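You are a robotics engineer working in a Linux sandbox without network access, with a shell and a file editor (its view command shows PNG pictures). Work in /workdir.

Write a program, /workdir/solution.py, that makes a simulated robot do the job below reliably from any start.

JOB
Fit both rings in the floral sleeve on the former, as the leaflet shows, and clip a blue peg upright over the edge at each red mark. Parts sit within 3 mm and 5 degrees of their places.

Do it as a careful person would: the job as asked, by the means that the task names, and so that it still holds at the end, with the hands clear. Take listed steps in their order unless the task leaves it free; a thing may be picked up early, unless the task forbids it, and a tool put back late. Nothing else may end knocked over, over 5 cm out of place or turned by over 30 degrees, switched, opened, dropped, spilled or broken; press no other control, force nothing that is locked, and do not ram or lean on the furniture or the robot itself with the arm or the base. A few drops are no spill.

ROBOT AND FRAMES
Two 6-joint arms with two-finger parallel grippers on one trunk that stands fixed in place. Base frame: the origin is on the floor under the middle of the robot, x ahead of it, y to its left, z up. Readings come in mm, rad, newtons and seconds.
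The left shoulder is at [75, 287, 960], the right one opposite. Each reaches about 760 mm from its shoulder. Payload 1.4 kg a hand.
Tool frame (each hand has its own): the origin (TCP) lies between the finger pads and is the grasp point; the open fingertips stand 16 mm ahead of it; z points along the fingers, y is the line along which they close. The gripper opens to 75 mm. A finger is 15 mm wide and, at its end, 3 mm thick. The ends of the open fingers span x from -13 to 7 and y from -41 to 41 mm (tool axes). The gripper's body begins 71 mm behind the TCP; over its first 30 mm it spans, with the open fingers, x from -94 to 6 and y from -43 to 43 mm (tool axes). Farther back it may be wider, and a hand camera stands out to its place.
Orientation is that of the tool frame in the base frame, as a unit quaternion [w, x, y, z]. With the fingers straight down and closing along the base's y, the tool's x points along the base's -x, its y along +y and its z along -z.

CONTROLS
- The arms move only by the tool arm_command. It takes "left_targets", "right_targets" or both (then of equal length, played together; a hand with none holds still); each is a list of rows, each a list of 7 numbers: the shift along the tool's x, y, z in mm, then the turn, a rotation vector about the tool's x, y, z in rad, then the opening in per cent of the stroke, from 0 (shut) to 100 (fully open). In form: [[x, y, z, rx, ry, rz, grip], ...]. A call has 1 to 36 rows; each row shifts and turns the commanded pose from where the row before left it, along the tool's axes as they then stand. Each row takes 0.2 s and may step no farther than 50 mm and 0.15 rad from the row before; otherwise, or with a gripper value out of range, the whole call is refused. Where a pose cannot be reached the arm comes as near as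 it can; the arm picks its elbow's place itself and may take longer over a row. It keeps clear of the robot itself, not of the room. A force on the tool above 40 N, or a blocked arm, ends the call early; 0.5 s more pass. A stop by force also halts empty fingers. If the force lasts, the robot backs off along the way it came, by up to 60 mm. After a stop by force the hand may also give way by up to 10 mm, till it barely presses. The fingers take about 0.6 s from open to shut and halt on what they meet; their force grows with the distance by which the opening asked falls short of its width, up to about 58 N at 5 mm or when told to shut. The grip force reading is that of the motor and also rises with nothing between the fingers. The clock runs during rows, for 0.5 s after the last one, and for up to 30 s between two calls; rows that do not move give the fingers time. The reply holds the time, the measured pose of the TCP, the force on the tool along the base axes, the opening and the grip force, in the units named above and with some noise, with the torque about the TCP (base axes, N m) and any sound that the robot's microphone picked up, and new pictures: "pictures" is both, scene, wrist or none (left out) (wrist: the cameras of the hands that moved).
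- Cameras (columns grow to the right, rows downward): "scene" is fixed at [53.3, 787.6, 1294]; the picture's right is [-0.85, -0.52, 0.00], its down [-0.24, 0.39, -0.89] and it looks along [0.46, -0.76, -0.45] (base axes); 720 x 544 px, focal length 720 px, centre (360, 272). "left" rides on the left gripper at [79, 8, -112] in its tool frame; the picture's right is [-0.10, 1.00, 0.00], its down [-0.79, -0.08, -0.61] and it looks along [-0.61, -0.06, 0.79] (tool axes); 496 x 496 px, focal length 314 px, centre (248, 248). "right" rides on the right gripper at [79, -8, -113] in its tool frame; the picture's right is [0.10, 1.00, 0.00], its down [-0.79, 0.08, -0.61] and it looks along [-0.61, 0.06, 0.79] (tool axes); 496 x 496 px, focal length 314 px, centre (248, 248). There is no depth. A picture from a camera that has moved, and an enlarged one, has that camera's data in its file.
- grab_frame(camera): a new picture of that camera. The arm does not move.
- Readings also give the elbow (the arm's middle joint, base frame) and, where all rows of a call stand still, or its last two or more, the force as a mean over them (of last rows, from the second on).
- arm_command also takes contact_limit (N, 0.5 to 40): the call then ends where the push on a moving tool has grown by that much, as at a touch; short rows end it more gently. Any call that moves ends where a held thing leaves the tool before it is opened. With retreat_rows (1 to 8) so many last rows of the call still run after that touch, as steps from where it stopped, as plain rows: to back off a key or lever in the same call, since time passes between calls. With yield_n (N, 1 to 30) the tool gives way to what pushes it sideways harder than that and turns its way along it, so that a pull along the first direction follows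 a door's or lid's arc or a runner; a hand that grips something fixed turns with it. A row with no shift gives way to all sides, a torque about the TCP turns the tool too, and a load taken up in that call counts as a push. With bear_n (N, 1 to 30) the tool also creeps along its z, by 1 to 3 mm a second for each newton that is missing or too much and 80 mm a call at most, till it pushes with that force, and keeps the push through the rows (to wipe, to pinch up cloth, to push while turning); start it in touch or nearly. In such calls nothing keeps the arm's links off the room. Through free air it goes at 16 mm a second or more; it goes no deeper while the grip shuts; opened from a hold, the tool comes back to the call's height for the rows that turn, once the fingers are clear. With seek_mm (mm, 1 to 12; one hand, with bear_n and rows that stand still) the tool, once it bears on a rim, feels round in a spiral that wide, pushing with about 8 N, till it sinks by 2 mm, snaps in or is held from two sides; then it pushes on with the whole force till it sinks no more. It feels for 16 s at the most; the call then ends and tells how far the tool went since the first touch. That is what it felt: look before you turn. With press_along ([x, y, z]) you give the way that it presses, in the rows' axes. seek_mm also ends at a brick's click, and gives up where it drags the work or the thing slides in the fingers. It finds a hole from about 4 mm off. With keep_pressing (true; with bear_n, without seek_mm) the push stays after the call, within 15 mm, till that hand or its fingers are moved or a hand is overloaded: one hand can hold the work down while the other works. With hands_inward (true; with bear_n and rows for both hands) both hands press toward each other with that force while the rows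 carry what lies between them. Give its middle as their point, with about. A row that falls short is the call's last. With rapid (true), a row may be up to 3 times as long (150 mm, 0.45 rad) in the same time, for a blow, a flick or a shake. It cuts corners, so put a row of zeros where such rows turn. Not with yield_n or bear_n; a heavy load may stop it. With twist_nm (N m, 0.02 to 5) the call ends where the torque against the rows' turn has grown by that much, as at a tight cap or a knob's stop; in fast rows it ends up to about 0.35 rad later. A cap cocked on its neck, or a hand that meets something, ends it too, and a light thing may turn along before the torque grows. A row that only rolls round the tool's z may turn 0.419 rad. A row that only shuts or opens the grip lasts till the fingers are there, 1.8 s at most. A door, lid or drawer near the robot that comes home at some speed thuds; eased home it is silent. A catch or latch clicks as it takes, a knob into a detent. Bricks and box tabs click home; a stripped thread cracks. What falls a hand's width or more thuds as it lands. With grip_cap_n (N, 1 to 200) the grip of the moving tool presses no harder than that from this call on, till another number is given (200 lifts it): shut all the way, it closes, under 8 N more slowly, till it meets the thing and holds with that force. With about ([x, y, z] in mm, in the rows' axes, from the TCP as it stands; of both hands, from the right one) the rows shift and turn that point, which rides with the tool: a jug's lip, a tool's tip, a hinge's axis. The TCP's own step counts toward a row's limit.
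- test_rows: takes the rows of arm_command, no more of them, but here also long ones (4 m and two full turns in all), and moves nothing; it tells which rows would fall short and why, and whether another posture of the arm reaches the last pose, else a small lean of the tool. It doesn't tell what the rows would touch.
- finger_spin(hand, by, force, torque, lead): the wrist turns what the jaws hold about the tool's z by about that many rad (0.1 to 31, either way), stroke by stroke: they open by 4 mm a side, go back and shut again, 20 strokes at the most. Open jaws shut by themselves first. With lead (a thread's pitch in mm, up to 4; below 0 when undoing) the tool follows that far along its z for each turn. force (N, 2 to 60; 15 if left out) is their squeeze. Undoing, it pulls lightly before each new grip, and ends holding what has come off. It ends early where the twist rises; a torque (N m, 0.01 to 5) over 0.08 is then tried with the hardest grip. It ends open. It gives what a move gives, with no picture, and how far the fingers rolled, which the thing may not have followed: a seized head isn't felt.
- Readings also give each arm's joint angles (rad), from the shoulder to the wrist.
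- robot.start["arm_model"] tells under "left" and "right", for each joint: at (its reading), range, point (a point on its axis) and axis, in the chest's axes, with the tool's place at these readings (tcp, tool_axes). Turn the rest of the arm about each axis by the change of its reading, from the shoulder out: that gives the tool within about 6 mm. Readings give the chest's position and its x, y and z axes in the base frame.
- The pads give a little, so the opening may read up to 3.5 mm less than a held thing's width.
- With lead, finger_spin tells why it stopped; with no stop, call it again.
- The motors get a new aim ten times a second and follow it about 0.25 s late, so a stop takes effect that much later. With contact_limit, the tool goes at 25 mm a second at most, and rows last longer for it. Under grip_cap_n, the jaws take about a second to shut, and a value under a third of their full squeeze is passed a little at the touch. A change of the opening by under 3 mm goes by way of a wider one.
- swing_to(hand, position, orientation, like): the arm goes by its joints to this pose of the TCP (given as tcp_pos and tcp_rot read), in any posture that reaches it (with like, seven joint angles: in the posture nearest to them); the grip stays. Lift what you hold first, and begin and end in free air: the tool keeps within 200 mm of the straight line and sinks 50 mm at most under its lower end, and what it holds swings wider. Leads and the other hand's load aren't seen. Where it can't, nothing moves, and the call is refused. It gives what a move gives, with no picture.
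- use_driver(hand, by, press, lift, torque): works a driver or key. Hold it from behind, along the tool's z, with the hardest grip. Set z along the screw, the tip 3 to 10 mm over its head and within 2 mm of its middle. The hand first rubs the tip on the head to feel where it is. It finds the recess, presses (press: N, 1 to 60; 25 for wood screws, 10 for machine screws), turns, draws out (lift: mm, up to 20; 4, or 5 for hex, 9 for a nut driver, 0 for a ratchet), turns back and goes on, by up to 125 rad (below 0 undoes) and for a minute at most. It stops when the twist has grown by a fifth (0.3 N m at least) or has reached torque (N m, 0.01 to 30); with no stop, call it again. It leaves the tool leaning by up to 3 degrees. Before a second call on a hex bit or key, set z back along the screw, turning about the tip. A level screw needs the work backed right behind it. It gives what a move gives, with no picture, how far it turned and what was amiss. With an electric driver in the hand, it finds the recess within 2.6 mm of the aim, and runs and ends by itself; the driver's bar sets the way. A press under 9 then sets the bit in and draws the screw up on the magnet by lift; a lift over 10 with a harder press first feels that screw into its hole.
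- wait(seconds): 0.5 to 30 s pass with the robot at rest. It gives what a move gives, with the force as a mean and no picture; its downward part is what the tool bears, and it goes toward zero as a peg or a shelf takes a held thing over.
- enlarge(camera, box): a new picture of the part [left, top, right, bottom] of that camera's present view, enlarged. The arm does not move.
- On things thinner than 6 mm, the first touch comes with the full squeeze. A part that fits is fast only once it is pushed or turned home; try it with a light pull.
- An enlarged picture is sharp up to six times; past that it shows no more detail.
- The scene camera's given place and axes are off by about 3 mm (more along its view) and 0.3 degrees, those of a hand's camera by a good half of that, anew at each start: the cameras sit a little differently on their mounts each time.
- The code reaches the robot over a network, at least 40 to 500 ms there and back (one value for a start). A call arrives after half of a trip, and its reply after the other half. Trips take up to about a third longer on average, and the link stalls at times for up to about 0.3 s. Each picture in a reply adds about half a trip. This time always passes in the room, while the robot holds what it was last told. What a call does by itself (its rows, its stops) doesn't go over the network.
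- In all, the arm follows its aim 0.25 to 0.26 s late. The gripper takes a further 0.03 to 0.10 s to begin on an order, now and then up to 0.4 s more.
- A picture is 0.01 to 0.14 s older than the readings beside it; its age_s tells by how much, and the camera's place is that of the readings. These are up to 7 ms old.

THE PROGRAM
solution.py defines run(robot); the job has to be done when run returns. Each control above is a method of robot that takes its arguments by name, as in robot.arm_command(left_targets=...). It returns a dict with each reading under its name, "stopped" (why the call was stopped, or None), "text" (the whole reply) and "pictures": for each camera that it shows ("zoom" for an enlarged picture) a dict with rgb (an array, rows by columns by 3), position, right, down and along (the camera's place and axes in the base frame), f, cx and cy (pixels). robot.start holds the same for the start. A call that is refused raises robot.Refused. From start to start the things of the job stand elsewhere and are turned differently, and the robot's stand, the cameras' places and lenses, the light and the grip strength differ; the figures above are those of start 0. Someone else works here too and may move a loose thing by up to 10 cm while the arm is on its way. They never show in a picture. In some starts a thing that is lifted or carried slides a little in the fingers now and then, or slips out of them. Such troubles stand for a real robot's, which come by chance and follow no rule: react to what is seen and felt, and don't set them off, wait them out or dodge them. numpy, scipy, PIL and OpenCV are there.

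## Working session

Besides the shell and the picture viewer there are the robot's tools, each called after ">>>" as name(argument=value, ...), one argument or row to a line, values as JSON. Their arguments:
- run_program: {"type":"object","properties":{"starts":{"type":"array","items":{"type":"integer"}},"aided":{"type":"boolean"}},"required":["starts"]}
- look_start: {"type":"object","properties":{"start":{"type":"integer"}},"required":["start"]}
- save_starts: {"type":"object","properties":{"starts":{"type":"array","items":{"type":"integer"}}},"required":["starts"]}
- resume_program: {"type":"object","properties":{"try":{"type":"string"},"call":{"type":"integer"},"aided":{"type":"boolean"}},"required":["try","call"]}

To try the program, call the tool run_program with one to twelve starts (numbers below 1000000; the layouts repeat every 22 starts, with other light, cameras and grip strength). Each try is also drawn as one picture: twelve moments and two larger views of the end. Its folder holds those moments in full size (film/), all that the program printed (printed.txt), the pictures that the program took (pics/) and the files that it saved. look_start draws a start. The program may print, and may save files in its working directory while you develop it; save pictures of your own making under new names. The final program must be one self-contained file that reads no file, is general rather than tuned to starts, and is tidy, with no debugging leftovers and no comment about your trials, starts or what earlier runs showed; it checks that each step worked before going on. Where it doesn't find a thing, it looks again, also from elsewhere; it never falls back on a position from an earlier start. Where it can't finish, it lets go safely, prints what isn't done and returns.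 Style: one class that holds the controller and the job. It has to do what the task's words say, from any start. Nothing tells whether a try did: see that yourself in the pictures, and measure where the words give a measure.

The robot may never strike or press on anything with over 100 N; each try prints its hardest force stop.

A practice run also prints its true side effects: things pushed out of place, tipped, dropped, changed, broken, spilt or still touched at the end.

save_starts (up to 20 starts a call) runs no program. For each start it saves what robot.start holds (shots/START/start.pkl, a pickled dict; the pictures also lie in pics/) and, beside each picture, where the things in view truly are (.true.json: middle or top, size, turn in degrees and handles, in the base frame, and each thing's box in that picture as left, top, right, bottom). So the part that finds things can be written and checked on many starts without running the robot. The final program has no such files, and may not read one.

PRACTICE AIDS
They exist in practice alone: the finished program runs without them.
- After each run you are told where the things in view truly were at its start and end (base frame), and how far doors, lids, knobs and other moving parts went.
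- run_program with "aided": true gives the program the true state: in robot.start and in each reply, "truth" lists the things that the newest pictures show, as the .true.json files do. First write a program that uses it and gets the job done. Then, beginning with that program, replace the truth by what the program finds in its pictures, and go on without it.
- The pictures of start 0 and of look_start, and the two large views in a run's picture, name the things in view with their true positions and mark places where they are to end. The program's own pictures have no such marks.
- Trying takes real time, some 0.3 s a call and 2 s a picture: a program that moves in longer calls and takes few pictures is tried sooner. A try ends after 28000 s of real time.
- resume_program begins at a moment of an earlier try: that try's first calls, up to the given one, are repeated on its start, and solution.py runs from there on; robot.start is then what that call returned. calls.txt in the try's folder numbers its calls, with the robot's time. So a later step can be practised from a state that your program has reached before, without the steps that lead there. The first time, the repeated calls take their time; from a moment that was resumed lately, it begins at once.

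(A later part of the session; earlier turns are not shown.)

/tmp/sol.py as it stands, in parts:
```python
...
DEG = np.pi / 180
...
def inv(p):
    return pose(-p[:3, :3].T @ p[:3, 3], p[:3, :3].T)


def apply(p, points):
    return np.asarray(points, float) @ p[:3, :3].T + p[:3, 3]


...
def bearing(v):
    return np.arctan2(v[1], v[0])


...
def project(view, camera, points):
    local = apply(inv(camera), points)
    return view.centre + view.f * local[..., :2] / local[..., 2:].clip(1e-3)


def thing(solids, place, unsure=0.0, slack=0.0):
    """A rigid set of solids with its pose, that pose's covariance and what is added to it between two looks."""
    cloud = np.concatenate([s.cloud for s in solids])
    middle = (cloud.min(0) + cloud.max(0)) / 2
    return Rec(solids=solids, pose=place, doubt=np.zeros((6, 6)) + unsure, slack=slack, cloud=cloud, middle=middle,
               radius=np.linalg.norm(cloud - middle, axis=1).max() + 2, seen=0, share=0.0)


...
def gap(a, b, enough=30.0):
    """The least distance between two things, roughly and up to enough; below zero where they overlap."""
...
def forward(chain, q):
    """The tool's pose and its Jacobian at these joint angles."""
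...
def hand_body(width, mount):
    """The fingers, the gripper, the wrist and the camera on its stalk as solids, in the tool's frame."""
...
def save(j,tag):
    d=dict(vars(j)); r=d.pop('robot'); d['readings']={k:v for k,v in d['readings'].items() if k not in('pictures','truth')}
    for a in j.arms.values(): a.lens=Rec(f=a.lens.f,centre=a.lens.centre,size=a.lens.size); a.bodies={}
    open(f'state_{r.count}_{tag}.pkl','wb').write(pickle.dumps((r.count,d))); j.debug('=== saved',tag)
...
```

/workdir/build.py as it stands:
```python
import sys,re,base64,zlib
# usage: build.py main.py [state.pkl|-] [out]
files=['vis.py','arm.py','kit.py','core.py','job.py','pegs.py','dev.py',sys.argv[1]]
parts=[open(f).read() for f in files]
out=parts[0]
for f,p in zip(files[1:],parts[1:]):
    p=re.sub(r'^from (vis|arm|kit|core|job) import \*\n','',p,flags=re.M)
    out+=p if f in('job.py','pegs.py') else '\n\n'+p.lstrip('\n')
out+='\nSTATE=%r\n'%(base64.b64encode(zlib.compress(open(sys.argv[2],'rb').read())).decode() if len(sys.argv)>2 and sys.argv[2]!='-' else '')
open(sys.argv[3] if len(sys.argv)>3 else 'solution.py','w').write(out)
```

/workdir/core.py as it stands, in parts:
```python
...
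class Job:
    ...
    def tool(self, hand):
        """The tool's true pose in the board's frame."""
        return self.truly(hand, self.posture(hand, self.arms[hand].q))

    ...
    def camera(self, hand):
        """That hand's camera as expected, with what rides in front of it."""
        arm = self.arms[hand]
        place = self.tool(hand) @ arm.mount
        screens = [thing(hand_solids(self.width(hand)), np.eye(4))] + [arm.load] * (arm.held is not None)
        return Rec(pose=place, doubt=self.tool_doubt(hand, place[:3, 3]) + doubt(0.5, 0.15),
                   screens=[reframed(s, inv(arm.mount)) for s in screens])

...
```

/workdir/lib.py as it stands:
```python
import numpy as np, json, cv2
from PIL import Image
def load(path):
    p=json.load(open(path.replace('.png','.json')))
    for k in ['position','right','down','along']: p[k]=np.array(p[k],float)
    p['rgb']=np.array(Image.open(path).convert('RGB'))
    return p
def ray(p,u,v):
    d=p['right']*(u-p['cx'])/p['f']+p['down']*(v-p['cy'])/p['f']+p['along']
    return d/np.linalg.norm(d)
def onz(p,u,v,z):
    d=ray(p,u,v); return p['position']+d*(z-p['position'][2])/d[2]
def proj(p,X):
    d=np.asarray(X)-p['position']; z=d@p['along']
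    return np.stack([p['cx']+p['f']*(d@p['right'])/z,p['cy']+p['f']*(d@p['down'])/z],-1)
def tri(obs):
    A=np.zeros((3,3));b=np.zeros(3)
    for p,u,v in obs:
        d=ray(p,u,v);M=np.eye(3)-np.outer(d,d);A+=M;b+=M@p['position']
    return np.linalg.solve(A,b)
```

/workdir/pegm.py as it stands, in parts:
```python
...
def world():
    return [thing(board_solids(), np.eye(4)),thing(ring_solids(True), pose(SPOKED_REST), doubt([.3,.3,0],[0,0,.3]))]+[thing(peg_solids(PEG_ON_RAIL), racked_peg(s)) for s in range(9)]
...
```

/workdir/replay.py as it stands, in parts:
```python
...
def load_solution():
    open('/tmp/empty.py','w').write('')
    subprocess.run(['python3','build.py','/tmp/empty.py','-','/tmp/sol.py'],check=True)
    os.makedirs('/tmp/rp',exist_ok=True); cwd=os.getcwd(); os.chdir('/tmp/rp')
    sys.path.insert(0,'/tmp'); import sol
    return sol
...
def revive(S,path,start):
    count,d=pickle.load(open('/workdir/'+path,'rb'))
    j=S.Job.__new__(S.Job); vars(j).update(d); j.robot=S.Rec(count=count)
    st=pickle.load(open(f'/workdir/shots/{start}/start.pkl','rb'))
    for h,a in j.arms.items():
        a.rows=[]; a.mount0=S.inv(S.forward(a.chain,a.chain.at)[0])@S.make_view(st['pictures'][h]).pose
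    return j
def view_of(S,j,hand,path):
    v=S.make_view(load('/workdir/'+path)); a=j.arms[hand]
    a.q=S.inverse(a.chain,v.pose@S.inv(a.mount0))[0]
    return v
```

View /tmp/m.png

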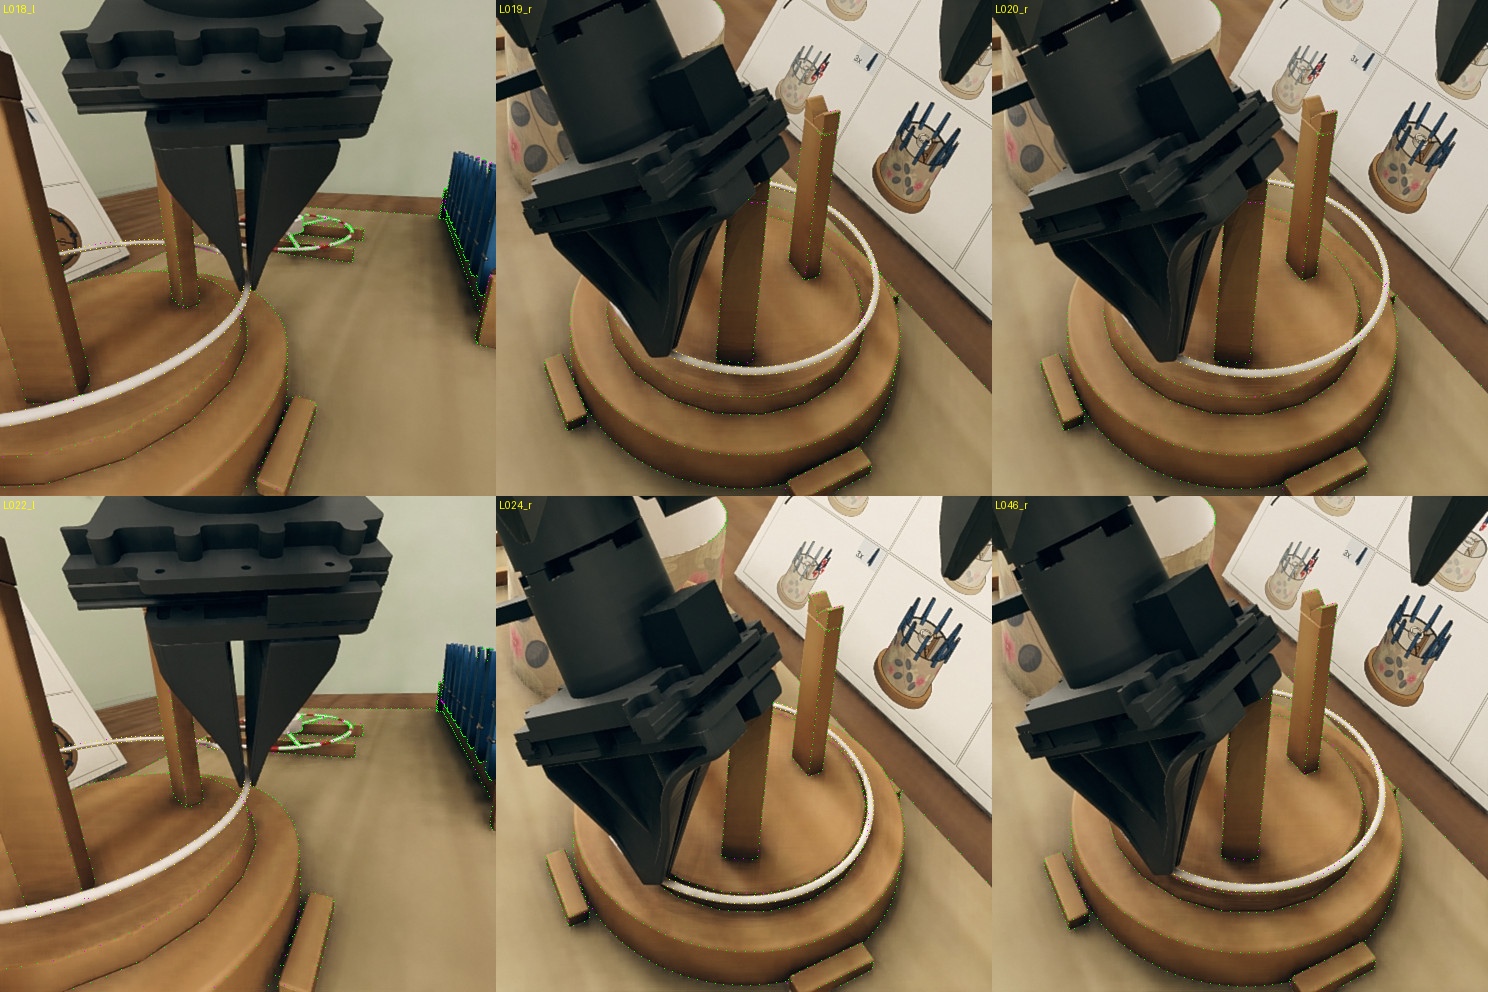

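```bash
cd /workdir && cat replay.py; cat dry.py; ls runs/024_start0/ | grep -v "^L"; ls runs/024_start0/pics | head -20
```

```text
import sys,pickle,subprocess,os,time
import numpy as np
def load_solution():
    open('/tmp/empty.py','w').write('')
    subprocess.run(['python3','build.py','/tmp/empty.py','-','/tmp/sol.py'],check=True)
    os.makedirs('/tmp/rp',exist_ok=True); cwd=os.getcwd(); os.chdir('/tmp/rp')
    sys.path.insert(0,'/tmp'); import sol
    return sol
from lib import load
def revive(S,path,start):
    count,d=pickle.load(open('/workdir/'+path,'rb'))
    j=S.Job.__new__(S.Job); vars(j).update(d); j.robot=S.Rec(count=count)
    st=pickle.load(open(f'/workdir/shots/{start}/start.pkl','rb'))
    for h,a in j.arms.items():
        a.rows=[]; a.mount0=S.inv(S.forward(a.chain,a.chain.at)[0])@S.make_view(st['pictures'][h]).pose
    return j
def view_of(S,j,hand,path):
    v=S.make_view(load('/workdir/'+path)); a=j.arms[hand]
    a.q=S.inverse(a.chain,v.pose@S.inv(a.mount0))[0]
    return v
from replay import *
S=load_solution(); from sol import *
import pickle
S.FRICTION*=0
LAY=[(634,40),(684,40),(634,-10),(634,-60),(684,-60),(534,-110),(584,-110),(684,-110)]
class Dry(Job):
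    checks=True
    def __init__(s,lay,err=(0,0,0)):
        st=pickle.load(open('/workdir/shots/4/start.pkl','rb'))
        Job.__init__(s,Rec(start=st,count=0,Refused=KeyboardInterrupt)); s.board=pose([lay[0]+err[0],lay[1]+err[1],752+err[2]]); s.t=0; s.looks=0; s.next_width=6
    def survey(s):
        s.furnish(); s.world['sleeve']=thing(sleeve_solids(),pose(SLEEVE_REST))
        for h,y,hd in (('left',330,0),('right',-300,10)):
            s.swing(h,inverse(s.arms[h].chain,pose([330, y, BOARD_HEIGHT + 280], tool_axes(hd * DEG, 15 * DEG)))[0])
            s.learn(h,s.tool(h),np.zeros(3),doubt(1,1))
        s.go('left', s.vantage('left', np.array([-40, 0, 40.0]), 0, 480))
    def debug(s,*a):
        if a[0] not in ('peg error','lower','placed','peg placed','eased','grip'): print(f'[{s.t:.0f}]',*[round(float(x),1) if isinstance(x,(float,np.floating)) else x for x in a])
    def debug_settled(s,*a): pass
    def play(s,hand,aims,**o):
        a=s.arms[hand]; n=0
        for q in aims:
            e=offset(forward(a.chain,q)[0],forward(a.chain,a.q)[0]); n+=max(1,np.ceil(np.linalg.norm(e[3:])/0.148)); a.play=np.clip(a.play+(q-a.q)/PLAY,-1,1); a.q=a.aim=q
        s.t+=0.2*n+0.9; s.robot.count+=1
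        s.readings[hand+'_grip_width']=a.grip*.75 or s.grabbed(hand)
    def grabbed(s,hand):
        a=s.arms[hand]
        if a.held is not None: return s.width(hand)
        c=apply(s.tool(hand),CORNER)
        if np.hypot(*c[:2])<50: return 17.4
        d={n:gap(thing([block(c,(1,1,1))],np.eye(4)),i) for n,i in s.world.items() if isinstance(n,int)}
        if d and min(d.values())<6: return 6.0
        return 38.6 if hand=='right' else (1.8 if c[2]<50 else 0.6)
    def swing(s,hand,q): s.arms[hand].q=s.arms[hand].aim=q
    def look(s,hand,*a,**k):
        s.looks+=1; s.t+=1.2
        for i in list(s.world.values())+[x.load for x in s.arms.values() if x.load]: i.seen,i.share=300,1.0
        return Rec(good=True)
    def confirm(s,hand,name,*a):
        p=s.world[name].pose; s.world[name].pose=pose(Z*HOME[name],yaw=yaw_of(p)); Job.confirm(s,hand,name,*a)
    def find_turn(s,hand):
        for n in('former','sleeve','spoked',*s.clipped.values()): s.world[n]=moved(s.world[n],pose(yaw=s.turning)@s.world[n].pose)
        s.turning=0
if __name__=='__main__':
  for lay in [LAY[int(k)] for k in sys.argv[1]]:
    print('=========',lay); j=Dry(lay); t0=time.process_time()
    j.run()
    print('time',j.t,'looks',j.looks,'calls',j.robot.count,'cpu',time.process_time()-t0)
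calls.txt
film
film.png
log.txt
pics
printed.txt
sends.txt
solution.py
state_10_before_fit_plain_ring.pkl
state_150_before_fit_sleeve.pkl
state_248_before_fit_spoked_ring.pkl
000_left.json
000_left.png
000_right.json
000_right.png
000_scene.json
000_scene.png
002_left.json
002_left.png
004_right.json
004_right.png
007_right.json
007_right.png
010_right.json
010_right.png
012_left.json
012_left.png
015_right.json
015_right.png
017_left.json
017_left.png
```

```bash
cd /workdir && sed -n 20,40p runs/024_start0/calls.txt; ls runs/024_start0/pics | sed -n 20,60p | tr '\n' ' '; cat lib.py | head -30
```

```text
20 39.0 s grab_frame
21 41.0 s arm_command
22 42.3 s arm_command
23 43.9 s arm_command
24 47.4 s arm_command
25 47.7 s grab_frame
26 49.4 s enlarge
27 51.8 s arm_command
28 52.0 s grab_frame
29 53.3 s enlarge
30 55.3 s arm_command
31 56.5 s arm_command
32 57.8 s arm_command
33 59.0 s arm_command
34 60.4 s arm_command
35 60.7 s enlarge
36 62.7 s arm_command
37 64.0 s arm_command
38 65.2 s arm_command
39 66.5 s arm_command
40 67.7 s arm_command
017_left.png 020_left.json 020_left.png 022_left.json 022_left.png 025_left.json 025_left.png 031_left.json 031_left.png 032_zoom.json 032_zoom.png 035_left.json 035_left.png 036_zoom.json 036_zoom.png 043_zoom.json 043_zoom.png 051_zoom.json 051_zoom.png 058_left.json 058_left.png 059_zoom.json 059_zoom.png 066_zoom.json 066_zoom.png 073_zoom.json 073_zoom.png 080_left.json 080_left.png 081_zoom.json 081_zoom.png 092_right.json 092_right.png 096_left.json 096_left.png 097_zoom.json 097_zoom.png 099_left.json 099_left.png 101_zoom.json 101_zoom.png import numpy as np, json, cv2
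from PIL import Image
def load(path):
    p=json.load(open(path.replace('.png','.json')))
    for k in ['position','right','down','along']: p[k]=np.array(p[k],float)
    p['rgb']=np.array(Image.open(path).convert('RGB'))
    return p
def ray(p,u,v):
    d=p['right']*(u-p['cx'])/p['f']+p['down']*(v-p['cy'])/p['f']+p['along']
    return d/np.linalg.norm(d)
def onz(p,u,v,z):
    d=ray(p,u,v); return p['position']+d*(z-p['position'][2])/d[2]
def proj(p,X):
    d=np.asarray(X)-p['position']; z=d@p['along']
    return np.stack([p['cx']+p['f']*(d@p['right'])/z,p['cy']+p['f']*(d@p['down'])/z],-1)
def tri(obs):
    A=np.zeros((3,3));b=np.zeros(3)
    for p,u,v in obs:
        d=ray(p,u,v);M=np.eye(3)-np.outer(d,d);A+=M;b+=M@p['position']
    return np.linalg.solve(A,b)
```

```bash
cd /workdir && cat > t1.py <<'EOF'
from replay import *
S=load_solution(); from sol import *
from PIL import Image,ImageDraw
j=revive(S,'runs/024_start0/state_150_before_fit_sleeve.pkl',0)
d=np.loadtxt('/workdir/runs/024_start0/sends.txt')
ims=[]
for call,pic in ((27,'036'),(46,'059')):
    j.arms['left'].q=d[d[:,0]==call][0][10:16]
    v=view_of(S,j,'right',f'runs/024_start0/pics/{pic}_zoom.png')
    cam=j.camera('right').pose; T=j.tool('left')
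    print(T[:3,3],np.arccos(-T[2,2])/DEG,bearing(T[:3,2])/DEG)
    b=thing(hand_body(2,j.arms['left'].mount),T)
    for k,s in enumerate(b.solids): print(k,round(gap(thing([s],T),j.world['former']),1),end='; ')
    im=Image.fromarray(v.rgb).resize((992,992),Image.LANCZOS); dr=ImageDraw.Draw(im)
    for s in b.solids[:4]:
        for p in project(v,cam,apply(T,s.cloud))*2: dr.ellipse([p[0]-1,p[1]-1,p[0]+1,p[1]+1],fill=(255,255,0))
    for p in project(v,cam,apply(j.world['former'].pose,j.world['former'].cloud))*2: dr.point(tuple(p),fill=(0,255,0))
    ims.append(np.array(im)[::-1,::-1])
Image.fromarray(np.hstack(ims)).save('/tmp/m.png')
EOF
python3 t1.py
```

```text
[-64.79 -30.16  61.49] 33.15642668510416 -60.63254927554198
0 17.2; 1 22.4; 2 30.0; 3 30.0; 4 11.3; 5 19.3; 6 11.3; 7 4.9; [-59.76 -32.15  58.07] 35.47852173281248 -58.91205889539292
0 15.5; 1 21.2; 2 30.0; 3 30.0; 4 9.0; 5 19.2; 6 9.0; 7 3.9; 
```

View /tmp/m.png

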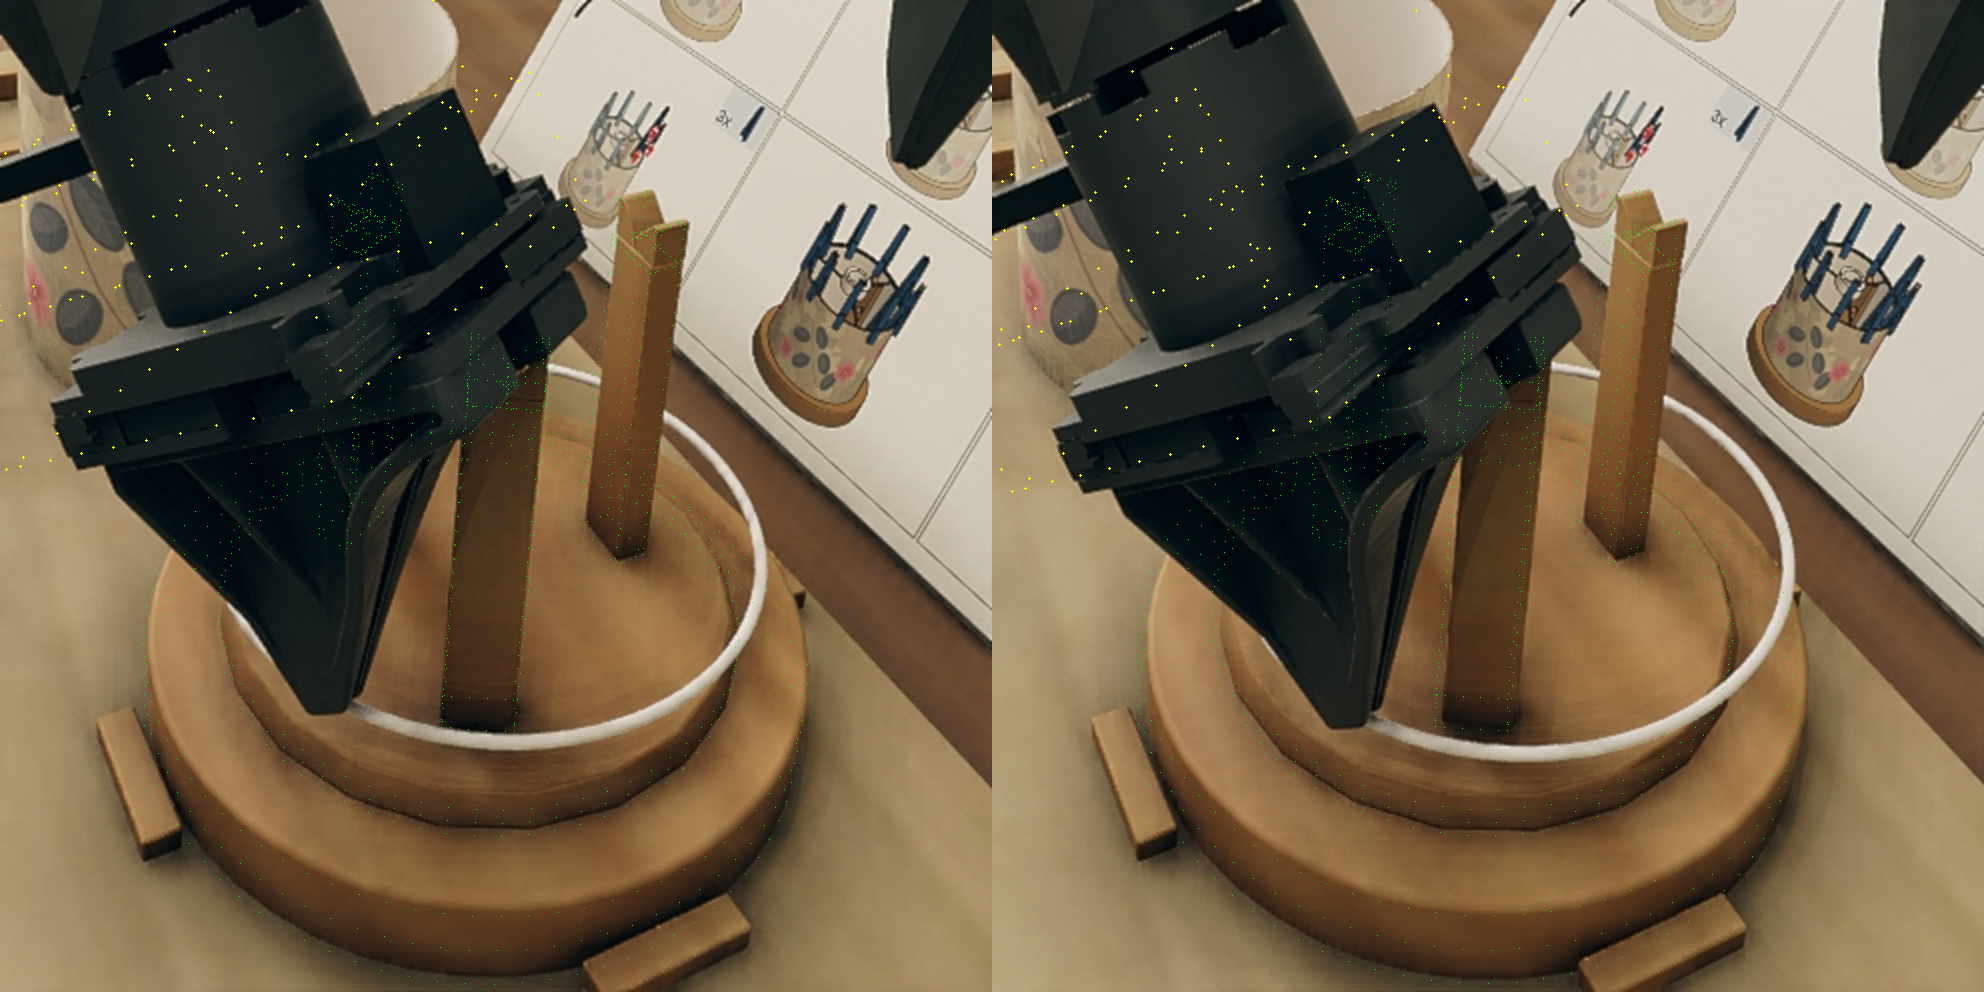

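```bash
cd /workdir && for s in 1 3 13 17 2 4 14 16 11 8 9; do echo "== $s"; awk '/##### fit_sleeve/{p=1} /##### fit_spoked/{p=0} p' runs/024_start$s/log.txt | grep -E "placed|lower|plan |grip|TROUBLE|SLID|FOUND" | cut -c1-120; done
```

```text
== 1
[36 t50] placed sleeve [ -0.19 190.31 -22.  ] 0.0 321 0.96
[36 t50] plan sleeve [62. 72.] 6 62.0
[43 t59] grip 0.6 55.7
[50 t65] lower [-0.08 -3.54 -6.58] [ 0.13 -0.9  -0.49]
[54 t69] lower [-0.4  -0.37  0.91] [-0.14 -0.17  0.28]
[59 t74] placed sleeve [ 4.32 -1.94  2.73] 1.61 256 0.98
[60 t74] placed sleeve [ 4.37 -1.88  2.65] 1.63 256 0.99
[60 t74] TROUBLE the sleeve is not in its place
[64 t81] placed sleeve [ 4.61 -1.32  2.52] 1.77 272 0.94
[64 t81] plan sleeve [62. 72.] 6 63.72
[76 t93] grip 0.7 56.0
[83 t99] lower [ -0.94  -3.43 -10.1 ] [ 0.18 -0.46 -0.42]
[89 t105] lower [-0.22 -0.53 -0.08] [ 0.09  0.33 -0.71]
[94 t110] placed sleeve [ 4.25 -1.81  2.98] 1.61 256 0.99
[95 t110] placed sleeve [ 4.31 -1.76  2.87] 1.64 256 0.99
[95 t110] TROUBLE the sleeve is not in its place
[99 t116] placed sleeve [ 4.57 -1.01  2.57] 1.78 274 0.92
[99 t116] plan sleeve [62. 72.] 6 63.74
[110 t128] grip 0.9 56.5
[117 t134] lower [  0.12  -1.67 -11.59] [ 0.36 -0.35 -0.4 ]
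[121 t138] lower [-0.02  1.73 -1.66] [ 0.2   0.12 -0.13]
[126 t142] lower [ 0.49  0.8  -0.18] [-0.    0.04 -0.12]
[131 t147] placed sleeve [ 0.11 -1.2   1.07] 0.36 263 0.99
== 3
[35 t47] placed sleeve [ -1.05 190.36 -22.  ] 0.0 325 0.85
[35 t47] plan sleeve [38. 72.] 6 38.0
[42 t56] grip 0.6 49.9
[49 t63] lower [-0.75 -3.58 -8.27] [ 0.06 -0.21 -0.43]
[55 t69] lower [0.75 0.84 0.09] [ 0.46 -0.34 -0.01]
[60 t74] placed sleeve [ 1.94 -3.3   2.68] 1.42 268 0.97
[61 t74] placed sleeve [ 1.98 -3.24  2.57] 1.43 268 0.97
[61 t74] TROUBLE the sleeve is not in its place
[65 t80] placed sleeve [ 2.97 -2.45  2.72] 1.68 289 0.89
[65 t80] plan sleeve [38. 72.] 6 42.54
[77 t93] grip 0.2 50.5
[84 t99] lower [ -0.2   -0.62 -12.56] [ 0.57 -0.32 -0.42]
[90 t105] lower [ 1.85 -0.73  0.12] [ 0.47 -0.44 -0.34]
[95 t109] lower [-0.24  0.54 -0.44] [ 0.24  0.39 -0.21]
[100 t114] placed sleeve [ 4.25 -4.13  2.59] 1.66 269 0.99
[101 t114] placed sleeve [ 4.28 -4.09  2.52] 1.68 269 1.0
[101 t114] TROUBLE the sleeve is not in its place
[105 t120] FOUND sleeve [ 3.19 -1.67 25.12] 2.35
[105 t120] placed sleeve [ 4.13 -2.59  3.07] 2.35 288 0.91
[105 t120] plan sleeve [38. 72.] 6 41.74
[117 t137] grip 0.3 48.3
[124 t143] lower [ 2.5   0.49 -3.57] [-0.19 -0.72 -0.11]
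[127 t146] lower [-0.24 -0.53 -0.81] [-0.16 -0.32  0.27]
[132 t152] placed sleeve [ 0.98 -0.49  0.67] 0.52 262 0.98
== 13
[43 t57] placed sleeve [ 76.1  195.97 -22.  ] 0.0 317 0.97
[43 t57] plan sleeve [50. 72.] 6 50.0
[50 t66] grip 0.3 53.7
[54 t70] SLID
[56 t74] SLID
[57 t74] lower [-2.03 -2.51  3.66] [-0.48 -0.7  -0.21]
[63 t80] lower [ 1.84 -0.61  2.55] [-0.12 -0.53 -0.07]
[69 t85] lower [-0.37 -0.28 -1.29] [-0.22  0.03  0.51]
[74 t90] placed sleeve [ 4.58 -2.25  3.42] 1.82 257 0.96
[75 t90] placed sleeve [ 4.56 -2.27  3.42] 1.83 257 0.97
[75 t90] TROUBLE the sleeve is not in its place
[79 t96] placed sleeve [ 4.71 -1.07  3.05] 1.9 285 0.97
[79 t96] plan sleeve [50. 72.] 6 51.66
[83 t102] TROUBLE the sleeve has moved
[87 t107] placed sleeve [ 4.63 -0.9   2.71] 1.93 275 0.99
[87 t107] plan sleeve [50. 72.] 6 51.38
[101 t122] grip 0.8 54.0
[105 t125] SLID
[107 t129] SLID
[108 t129] SLID
[108 t129] lower [-1.22 -1.19  3.91] [-0.62 -1.02  0.  ]
[112 t133] lower [0.73 0.07 0.47] [ 0.09 -0.56  0.28]
[117 t138] placed sleeve [ 0.64 -0.74  1.08] 0.46 260 0.99
== 17
[51 t71] placed sleeve [ -0.55 190.14 -22.  ] 0.0 323 0.95
[51 t71] plan sleeve [40. 72.] 6 40.0
[57 t80] grip 0.1 54.8
[64 t89] lower [ 1.46 -1.19 -8.63] [ 0.35 -0.64 -0.26]
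[70 t96] lower [-0.05  1.41 -2.56] [ 0.15  0.15 -0.07]
[72 t98] lower [ 0.16 -0.63  0.38] [-0.06 -0.06 -0.08]
[77 t104] placed sleeve [ 3.78 -2.1   3.23] 1.75 260 0.96
[78 t104] placed sleeve [ 3.8  -2.05  3.15] 1.76 260 0.96
[78 t104] TROUBLE the sleeve is not in its place
[82 t112] placed sleeve [ 4.39 -0.8   3.01] 1.89 285 0.94
[82 t112] plan sleeve [40. 72.] 6 44.64
[90 t124] grip 0.5 54.3
[97 t132] lower [ -2.22  -0.   -12.94] [ 0.68 -0.18 -0.44]
[100 t136] lower [ 0.19  0.97 -1.32] [ 0.63 -0.2  -0.79]
[105 t142] placed sleeve [ 0.58 -1.03  1.17] 0.44 262 0.99
== 2
[37 t54] placed sleeve [ -0.89 191.09 -22.  ] 0.0 323 0.99
[37 t54] plan sleeve [44. 72.] 6 44.0
[47 t66] grip 0.2 59.5
[54 t74] lower [ 1.33 -1.43 -6.03] [-0.26 -0.45 -0.2 ]
[60 t81] lower [-0.19  0.72 -0.35] [ 0.07 -0.39  0.34]
[65 t87] placed sleeve [ 1.08 -0.89  0.85] 0.37 267 1.0
== 4
[44 t78] placed sleeve [ 16.82 241.97 -22.  ] 0.0 319 0.97
[44 t78] plan sleeve [50. 72.] 6 50.0
[52 t91] grip 0.1 58.3
[59 t100] lower [ -0.48  -1.14 -11.26] [-0.05 -0.09 -0.14]
[61 t104] lower [-0.27 -0.73 -1.1 ] [-0.11 -0.18 -0.04]
[66 t111] placed sleeve [ 0.65 -1.28  1.49] 0.64 259 0.95
== 14
[35 t51] placed sleeve [  0.01 189.94 -22.  ] 0.0 316 0.97
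[35 t51] plan sleeve [76. 72.] 6 72.0
[44 t61] grip 0.7 55.2
[51 t68] lower [ -3.32  -0.94 -11.71] [ 0.19 -0.14 -0.54]
[56 t74] lower [0.83 0.03 1.78] [ 0.27 -0.69  0.24]
[61 t78] placed sleeve [0.6  0.22 0.66] 0.35 255 0.99
== 16
[41 t71] placed sleeve [ 94.2 191.9 -22. ] 0.0 285 0.98
[41 t71] plan sleeve [52. 72.] 6 64.0
[51 t86] grip 0.7 56.2
[58 t96] lower [ 3.27  0.95 -5.72] [-0.37 -0.73 -0.12]
[61 t100] lower [ 0.7  -0.65  0.53] [ 0.12 -0.03 -1.4 ]
[66 t107] placed sleeve [ 0.56 -0.99  1.09] 0.3 262 1.0
== 11
[34 t47] placed sleeve [ -0.99 190.6  -22.  ] 0.0 321 0.99
[34 t47] plan sleeve [50. 72.] 6 50.0
[45 t59] grip 0.4 51.6
[52 t66] lower [  0.56   0.04 -11.57] [ 0.18 -0.02 -0.39]
[56 t70] lower [ 0.56  0.4  -0.87] [ 0.04 -0.01 -0.24]
[61 t75] placed sleeve [ 0.52 -1.26  1.28] 0.36 266 0.97
== 8
== 9
[56 t88] placed sleeve [ -0.11 190.27 -22.  ] 0.0 310 0.97
[56 t88] plan sleeve [52. 72.] 6 52.0
[68 t105] grip 0.8 52.9
```

```bash
cd /workdir && cat > t2.py <<'EOF'
from replay import *
S=load_solution(); from sol import *
import re,glob
for s in (0,1,3,13,17,2,4,14,16,11):
    run=f'runs/024_start{s}'
    j=revive(S,glob.glob(f'/workdir/{run}/state_*before_fit_sleeve.pkl')[0][9:],s); a=j.arms['left']
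    d=np.loadtxt(f'/workdir/{run}/sends.txt'); d=d[d[:,1]==0]
    L=open(f'/workdir/{run}/log.txt').read().split('##### fit_sleeve')[1].split('##### fit_spoked')[0].splitlines()
    for i,l in enumerate(L):
        if 'lower' in l and 'settled' not in L[i+1]:
            c=int(l[1:].split()[0]); k=np.flatnonzero(d[:,0]>c)[0]
            P=[forward(a.chain,d[m,10:16])[0] for m in range(k-1,k+3)]
            bottom=lambda T: (inv(P[0])@ (P[0][:3,3].tolist()+[1]))
            ref=P[0][:3,3]+np.r_[j.board[:3,3][:2]-P[0][:2,3],-125]; loc=apply(inv(P[0]),ref)
            pl=[x for x in L[i+1:] if 'placed' in x][0]; ld=[x for x in L[i+1:] if 'load' in x][0]
            print(s,l.split('lower')[1].split(']')[0],'| descent',(apply(P[1],loc)-ref).round(1),'open',(apply(P[2],loc)-apply(P[1],loc)).round(1),'F',d[k,16:19],'|',ld.split('sc')[1][4:22],'|',pl.split('sleeve')[1][:26])
EOF
python3 t2.py
```

```text
0  [ 0.27 -1.31  0.51 | descent [ 5.5 -2.5 -4.5] open [-0.   0.4 -0.6] F [ 1.1 -0.8  1.3] |  [-0.5 -0.7  0. ][ |  [ 6.23 -2.19  2.68] 1.97 
0  [-0.27 -0.91  0.58 | descent [ 2.7 -0.8 -5.3] open [-1.8  0.6 -5.1] F [-0.1 -0.2  2.6] |  [-0.3 -0.3  0.6][ |  [3.62 0.38 2.56] 1.83 244
0  [-0.64  1.04  0.01 | descent [ 0.8 -1.5 -7. ] open [-1.5  0.4 -5.5] F [0.6 0.9 4. ] |  [-0.7  0.   0.6][ |  [ 0.82 -1.39  0.87] 0.61 
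1  [-0.4  -0.37  0.91 | descent [ 3.8 -1.8 -3.6] open [ 0.2 -1.1 -1.1] F [0.2 0.1 3.6] |  [-0.5 -0.2  0.2][ |  [ 4.32 -1.94  2.73] 1.61 
1  [-0.22 -0.53 -0.08 | descent [ 3.4 -3.2 -4.8] open [-0.7 -0.1 -2.3] F [ 1.6 -1.   2.5] |  [-0.5 -0.   0.5][ |  [ 4.25 -1.81  2.98] 1.61 
1  [ 0.49  0.8  -0.18 | descent [ 1.  -1.2 -6.5] open [ 2.  -1.3  1.3] F [-0.5  0.5  2.6] |  [-0.1  0.2  0.5][ |  [ 0.11 -1.2   1.07] 0.36 
3  [0.75 0.84 0.09 | descent [ 2.4 -2.9 -4.9] open [-1.   1.6 -1. ] F [ 2.5 -2.6  4. ] |  [0.1 0.5 0.1][ 0. |  [ 1.94 -3.3   2.68] 1.42 
3  [-0.24  0.54 -0.44 | descent [ 4.6 -3.9 -5.4] open [-1.2  0.8 -3.3] F [-1.5  1.9  3.1] |  [-1.   0.9  0.1][ |  [ 4.25 -4.13  2.59] 1.66 
3  [-0.24 -0.53 -0.81 | descent [ -0.2  -1.9 -10.5] open [-0.2  0.3  0.2] F [-0.2  0.   1.5] |  [0.6 0.1 1.3][-0. |  [ 0.98 -0.49  0.67] 0.52 
13  [-0.37 -0.28 -1.29 | descent [ 4.3 -3.2 -5.2] open [-3.   1.9 -8.3] F [ 0.4 -0.6  4.9] |  [-1.1  0.9 -1. ][ |  [ 4.58 -2.25  3.42] 1.82 
13  [0.73 0.07 0.47 | descent [ 0.7 -1.7 -8.5] open [-0.8  0.8 -3. ] F [0.1 0.2 1.7] |  [-0.3  0.7  0.3][ |  [ 0.64 -0.74  1.08] 0.46 
17  [ 0.16 -0.63  0.38 | descent [ 3.3 -3.4 -4.2] open [-0.4 -0.9 -0. ] F [-0.3  0.2  5. ] |  [-0.2  0.4  0.7][ |  [ 3.78 -2.1   3.23] 1.75 
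17  [ 0.19  0.97 -1.32 | descent [ 0.8 -0.6 -9.6] open [ 0.1  0.3 -3.2] F [ 0.1 -0.8  3.6] |  [0.  0.4 0.3][ 0. |  [ 0.58 -1.03  1.17] 0.44 
2  [-0.19  0.72 -0.35 | descent [ 1.  -0.1 -8.8] open [-0.7  0.3 -4.1] F [ 2.  -0.9  4.6] |  [-0.2 -0.2  0.4][ |  [ 1.08 -0.89  0.85] 0.37 
4  [-0.27 -0.73 -1.1  | descent [ 1.3 -1.6 -9.9] open [-0.8  0.2 -2.7] F [-3.9  3.1  1.5] |  [-0.6 -0.4  1.2][ |  [ 0.65 -1.28  1.49] 0.64 
14  [0.83 0.03 1.78 | descent [-0.8 -2.  -8.5] open [ 0.5 -0.2 -0.8] F [-3.8  1.8  1.2] |  [1.  0.3 2.2][ 0. |  [0.6  0.22 0.66] 0.35 255
16  [ 0.7  -0.65  0.53 | descent [ 0.7 -2.4 -8.4] open [-0.4 -0.1 -2. ] F [-0.9 -0.1  2.7] |  [0.5 0.1 1.6][-0. |  [ 0.56 -0.99  1.09] 0.3 2
11  [ 0.56  0.4  -0.87 | descent [ 2.7 -1.4 -9.4] open [-2.2  0.7 -3.2] F [ 3.1 -0.6  6. ] |  [-1.5  0.1  0.1][ |  [ 0.52 -1.26  1.28] 0.36 
```

```bash
cd /workdir && cat e8.py; cat runs/023_start0/printed.txt | tail -40; tail -30 runs/023_start0/log.txt | cut -c1-200
```

```text
def run(robot):
    j=begin(robot)
    j.stand_by('right')
    g=Gauge(j,'left')
    def tr():
        r=j.readings.get('truth') or []
        r=r['things'] if isinstance(r,dict) else r
        j.debug('TRUTH',[(t['name'][:3],t['centre'][2]) for t in r if t['centre'][2]>800])
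    for k in range(7):
        j.world['sleeve'].doubt=doubt([1,1,2],[1,1,0])
        g(f'w{k}'); tr()
        if k<6: j.note(j.robot.wait(seconds=30))
[346 t530]   L1l sc0.61 [ 0.2  0.4 -0.3][ 0.1  0.1 -0. ] board:97/1.00 former:279/0.90 sleeve:218/0.91 spoked:621/0.64
[346 t530] GAUGE w0                     [0. 0.] [-0. -0.] [0.01 0.  ] ring [1.9 0.8 0.1] [-0.6 -0.1] sleeve [-0.7  1.9  2.7] [ 0.6 -0.3]
[346 t530] TRUTH [('flo', 831.0), ('spo', 888.0), ('blu', 902.0), ('blu', 910.0), ('blu', 808.0), ('blu', 808.0), ('blu', 808.0), ('blu', 908.0), ('blu', 900.0), ('blu', 906.0), ('blu', 908.0), ('blu'
[348 t562]   L2l sc0.61 [0.2 0.4 0.1][-0.  -0.   0.1] board:97/1.00 former:278/0.88 sleeve:217/0.93 spoked:619/0.65
[348 t562] GAUGE w1                     [-0.05 -0.09] [-0.12 -0.07] [-0.23  0.05] ring [1.9 0.7 0.1] [-0.6 -0.1] sleeve [-0.8  1.9  2.8] [ 0.7 -0.3]
[348 t562] TRUTH [('flo', 831.0), ('spo', 888.0), ('blu', 902.0), ('blu', 910.0), ('blu', 808.0), ('blu', 808.0), ('blu', 808.0), ('blu', 908.0), ('blu', 900.0), ('blu', 906.0), ('blu', 908.0), ('blu'
[350 t594]   L3l sc0.62 [0.1 0.3 0.3][-0. -0.  0.] board:97/1.00 former:278/0.91 sleeve:217/0.93 spoked:619/0.65
[350 t594] GAUGE w2                     [-0.2  -0.51] [-0.2  -0.36] [-0.4  -0.15] ring [1.9 0.7 0.1] [-0.6 -0.1] sleeve [-0.8  1.9  2.8] [ 0.6 -0.3]
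[350 t594] TRUTH [('flo', 831.0), ('spo', 888.0), ('blu', 902.0), ('blu', 910.0), ('blu', 808.0), ('blu', 808.0), ('blu', 808.0), ('blu', 908.0), ('blu', 900.0), ('blu', 906.0), ('blu', 908.0), ('blu'
[352 t627]   L4l sc0.61 [-0.   0.3  0.1][-0.  0.  0.] board:98/1.00 former:278/0.88 sleeve:217/0.93 spoked:623/0.65
[352 t627] GAUGE w3                     [-0.38 -1.  ] [-0.35 -0.69] [-0.55 -0.43] ring [1.9 0.7 0.1] [-0.6 -0.1] sleeve [-0.7  1.8  2.7] [ 0.6 -0.3]
[352 t627] TRUTH [('flo', 831.0), ('spo', 888.0), ('blu', 902.0), ('blu', 910.0), ('blu', 808.0), ('blu', 808.0), ('blu', 808.0), ('blu', 908.0), ('blu', 900.0), ('blu', 906.0), ('blu', 908.0), ('blu'
[354 t659]   L5l sc0.61 [0.  0.2 0.1][-0.  0.  0.] board:100/0.98 former:279/0.89 sleeve:218/0.94 spoked:621/0.64
[354 t659] GAUGE w4                     [-0.49 -1.36] [-0.44 -1.  ] [-0.78 -0.62] ring [1.9 0.7 0.2] [-0.6 -0.1] sleeve [-0.7  1.8  2.7] [ 0.7 -0.3]
[354 t659] TRUTH [('flo', 831.0), ('spo', 888.0), ('blu', 902.0), ('blu', 910.0), ('blu', 808.0), ('blu', 808.0), ('blu', 808.0), ('blu', 908.0), ('blu', 900.0), ('blu', 906.0), ('blu', 908.0), ('blu'
[356 t691]   L6l sc0.61 [0.1 0.2 0.2][ 0. -0.  0.] board:98/1.00 former:278/0.89 sleeve:218/0.93 spoked:629/0.64
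[356 t691] GAUGE w5                     [-0.75 -1.74] [-0.53 -1.24] [-0.94 -0.74] ring [1.9 0.8 0.1] [-0.6 -0.1] sleeve [-0.7  1.9  2.7] [ 0.6 -0.3]
[356 t691] TRUTH [('flo', 831.0), ('spo', 888.0), ('blu', 902.0), ('blu', 910.0), ('blu', 808.0), ('blu', 808.0), ('blu', 808.0), ('blu', 908.0), ('blu', 900.0), ('blu', 906.0), ('blu', 908.0), ('blu'
[358 t723]   L7l sc0.61 [-0.   0.2  0.2][ 0.  -0.1 -0. ] board:99/0.98 former:278/0.90 sleeve:217/0.94 spoked:620/0.64
[358 t723] GAUGE w6                     [-0.95 -2.08] [-0.7  -1.48] [-1.16 -0.84] ring [1.8 0.8 0.2] [-0.6 -0.1] sleeve [-0.8  1.8  2.7] [ 0.7 -0.2]
[358 t723] TRUTH [('flo', 831.0), ('spo', 888.0), ('blu', 902.0), ('blu', 910.0), ('blu', 808.0), ('blu', 808.0), ('blu', 808.0), ('blu', 908.0), ('blu', 900.0), ('blu', 906.0), ('blu', 908.0), ('blu'
```

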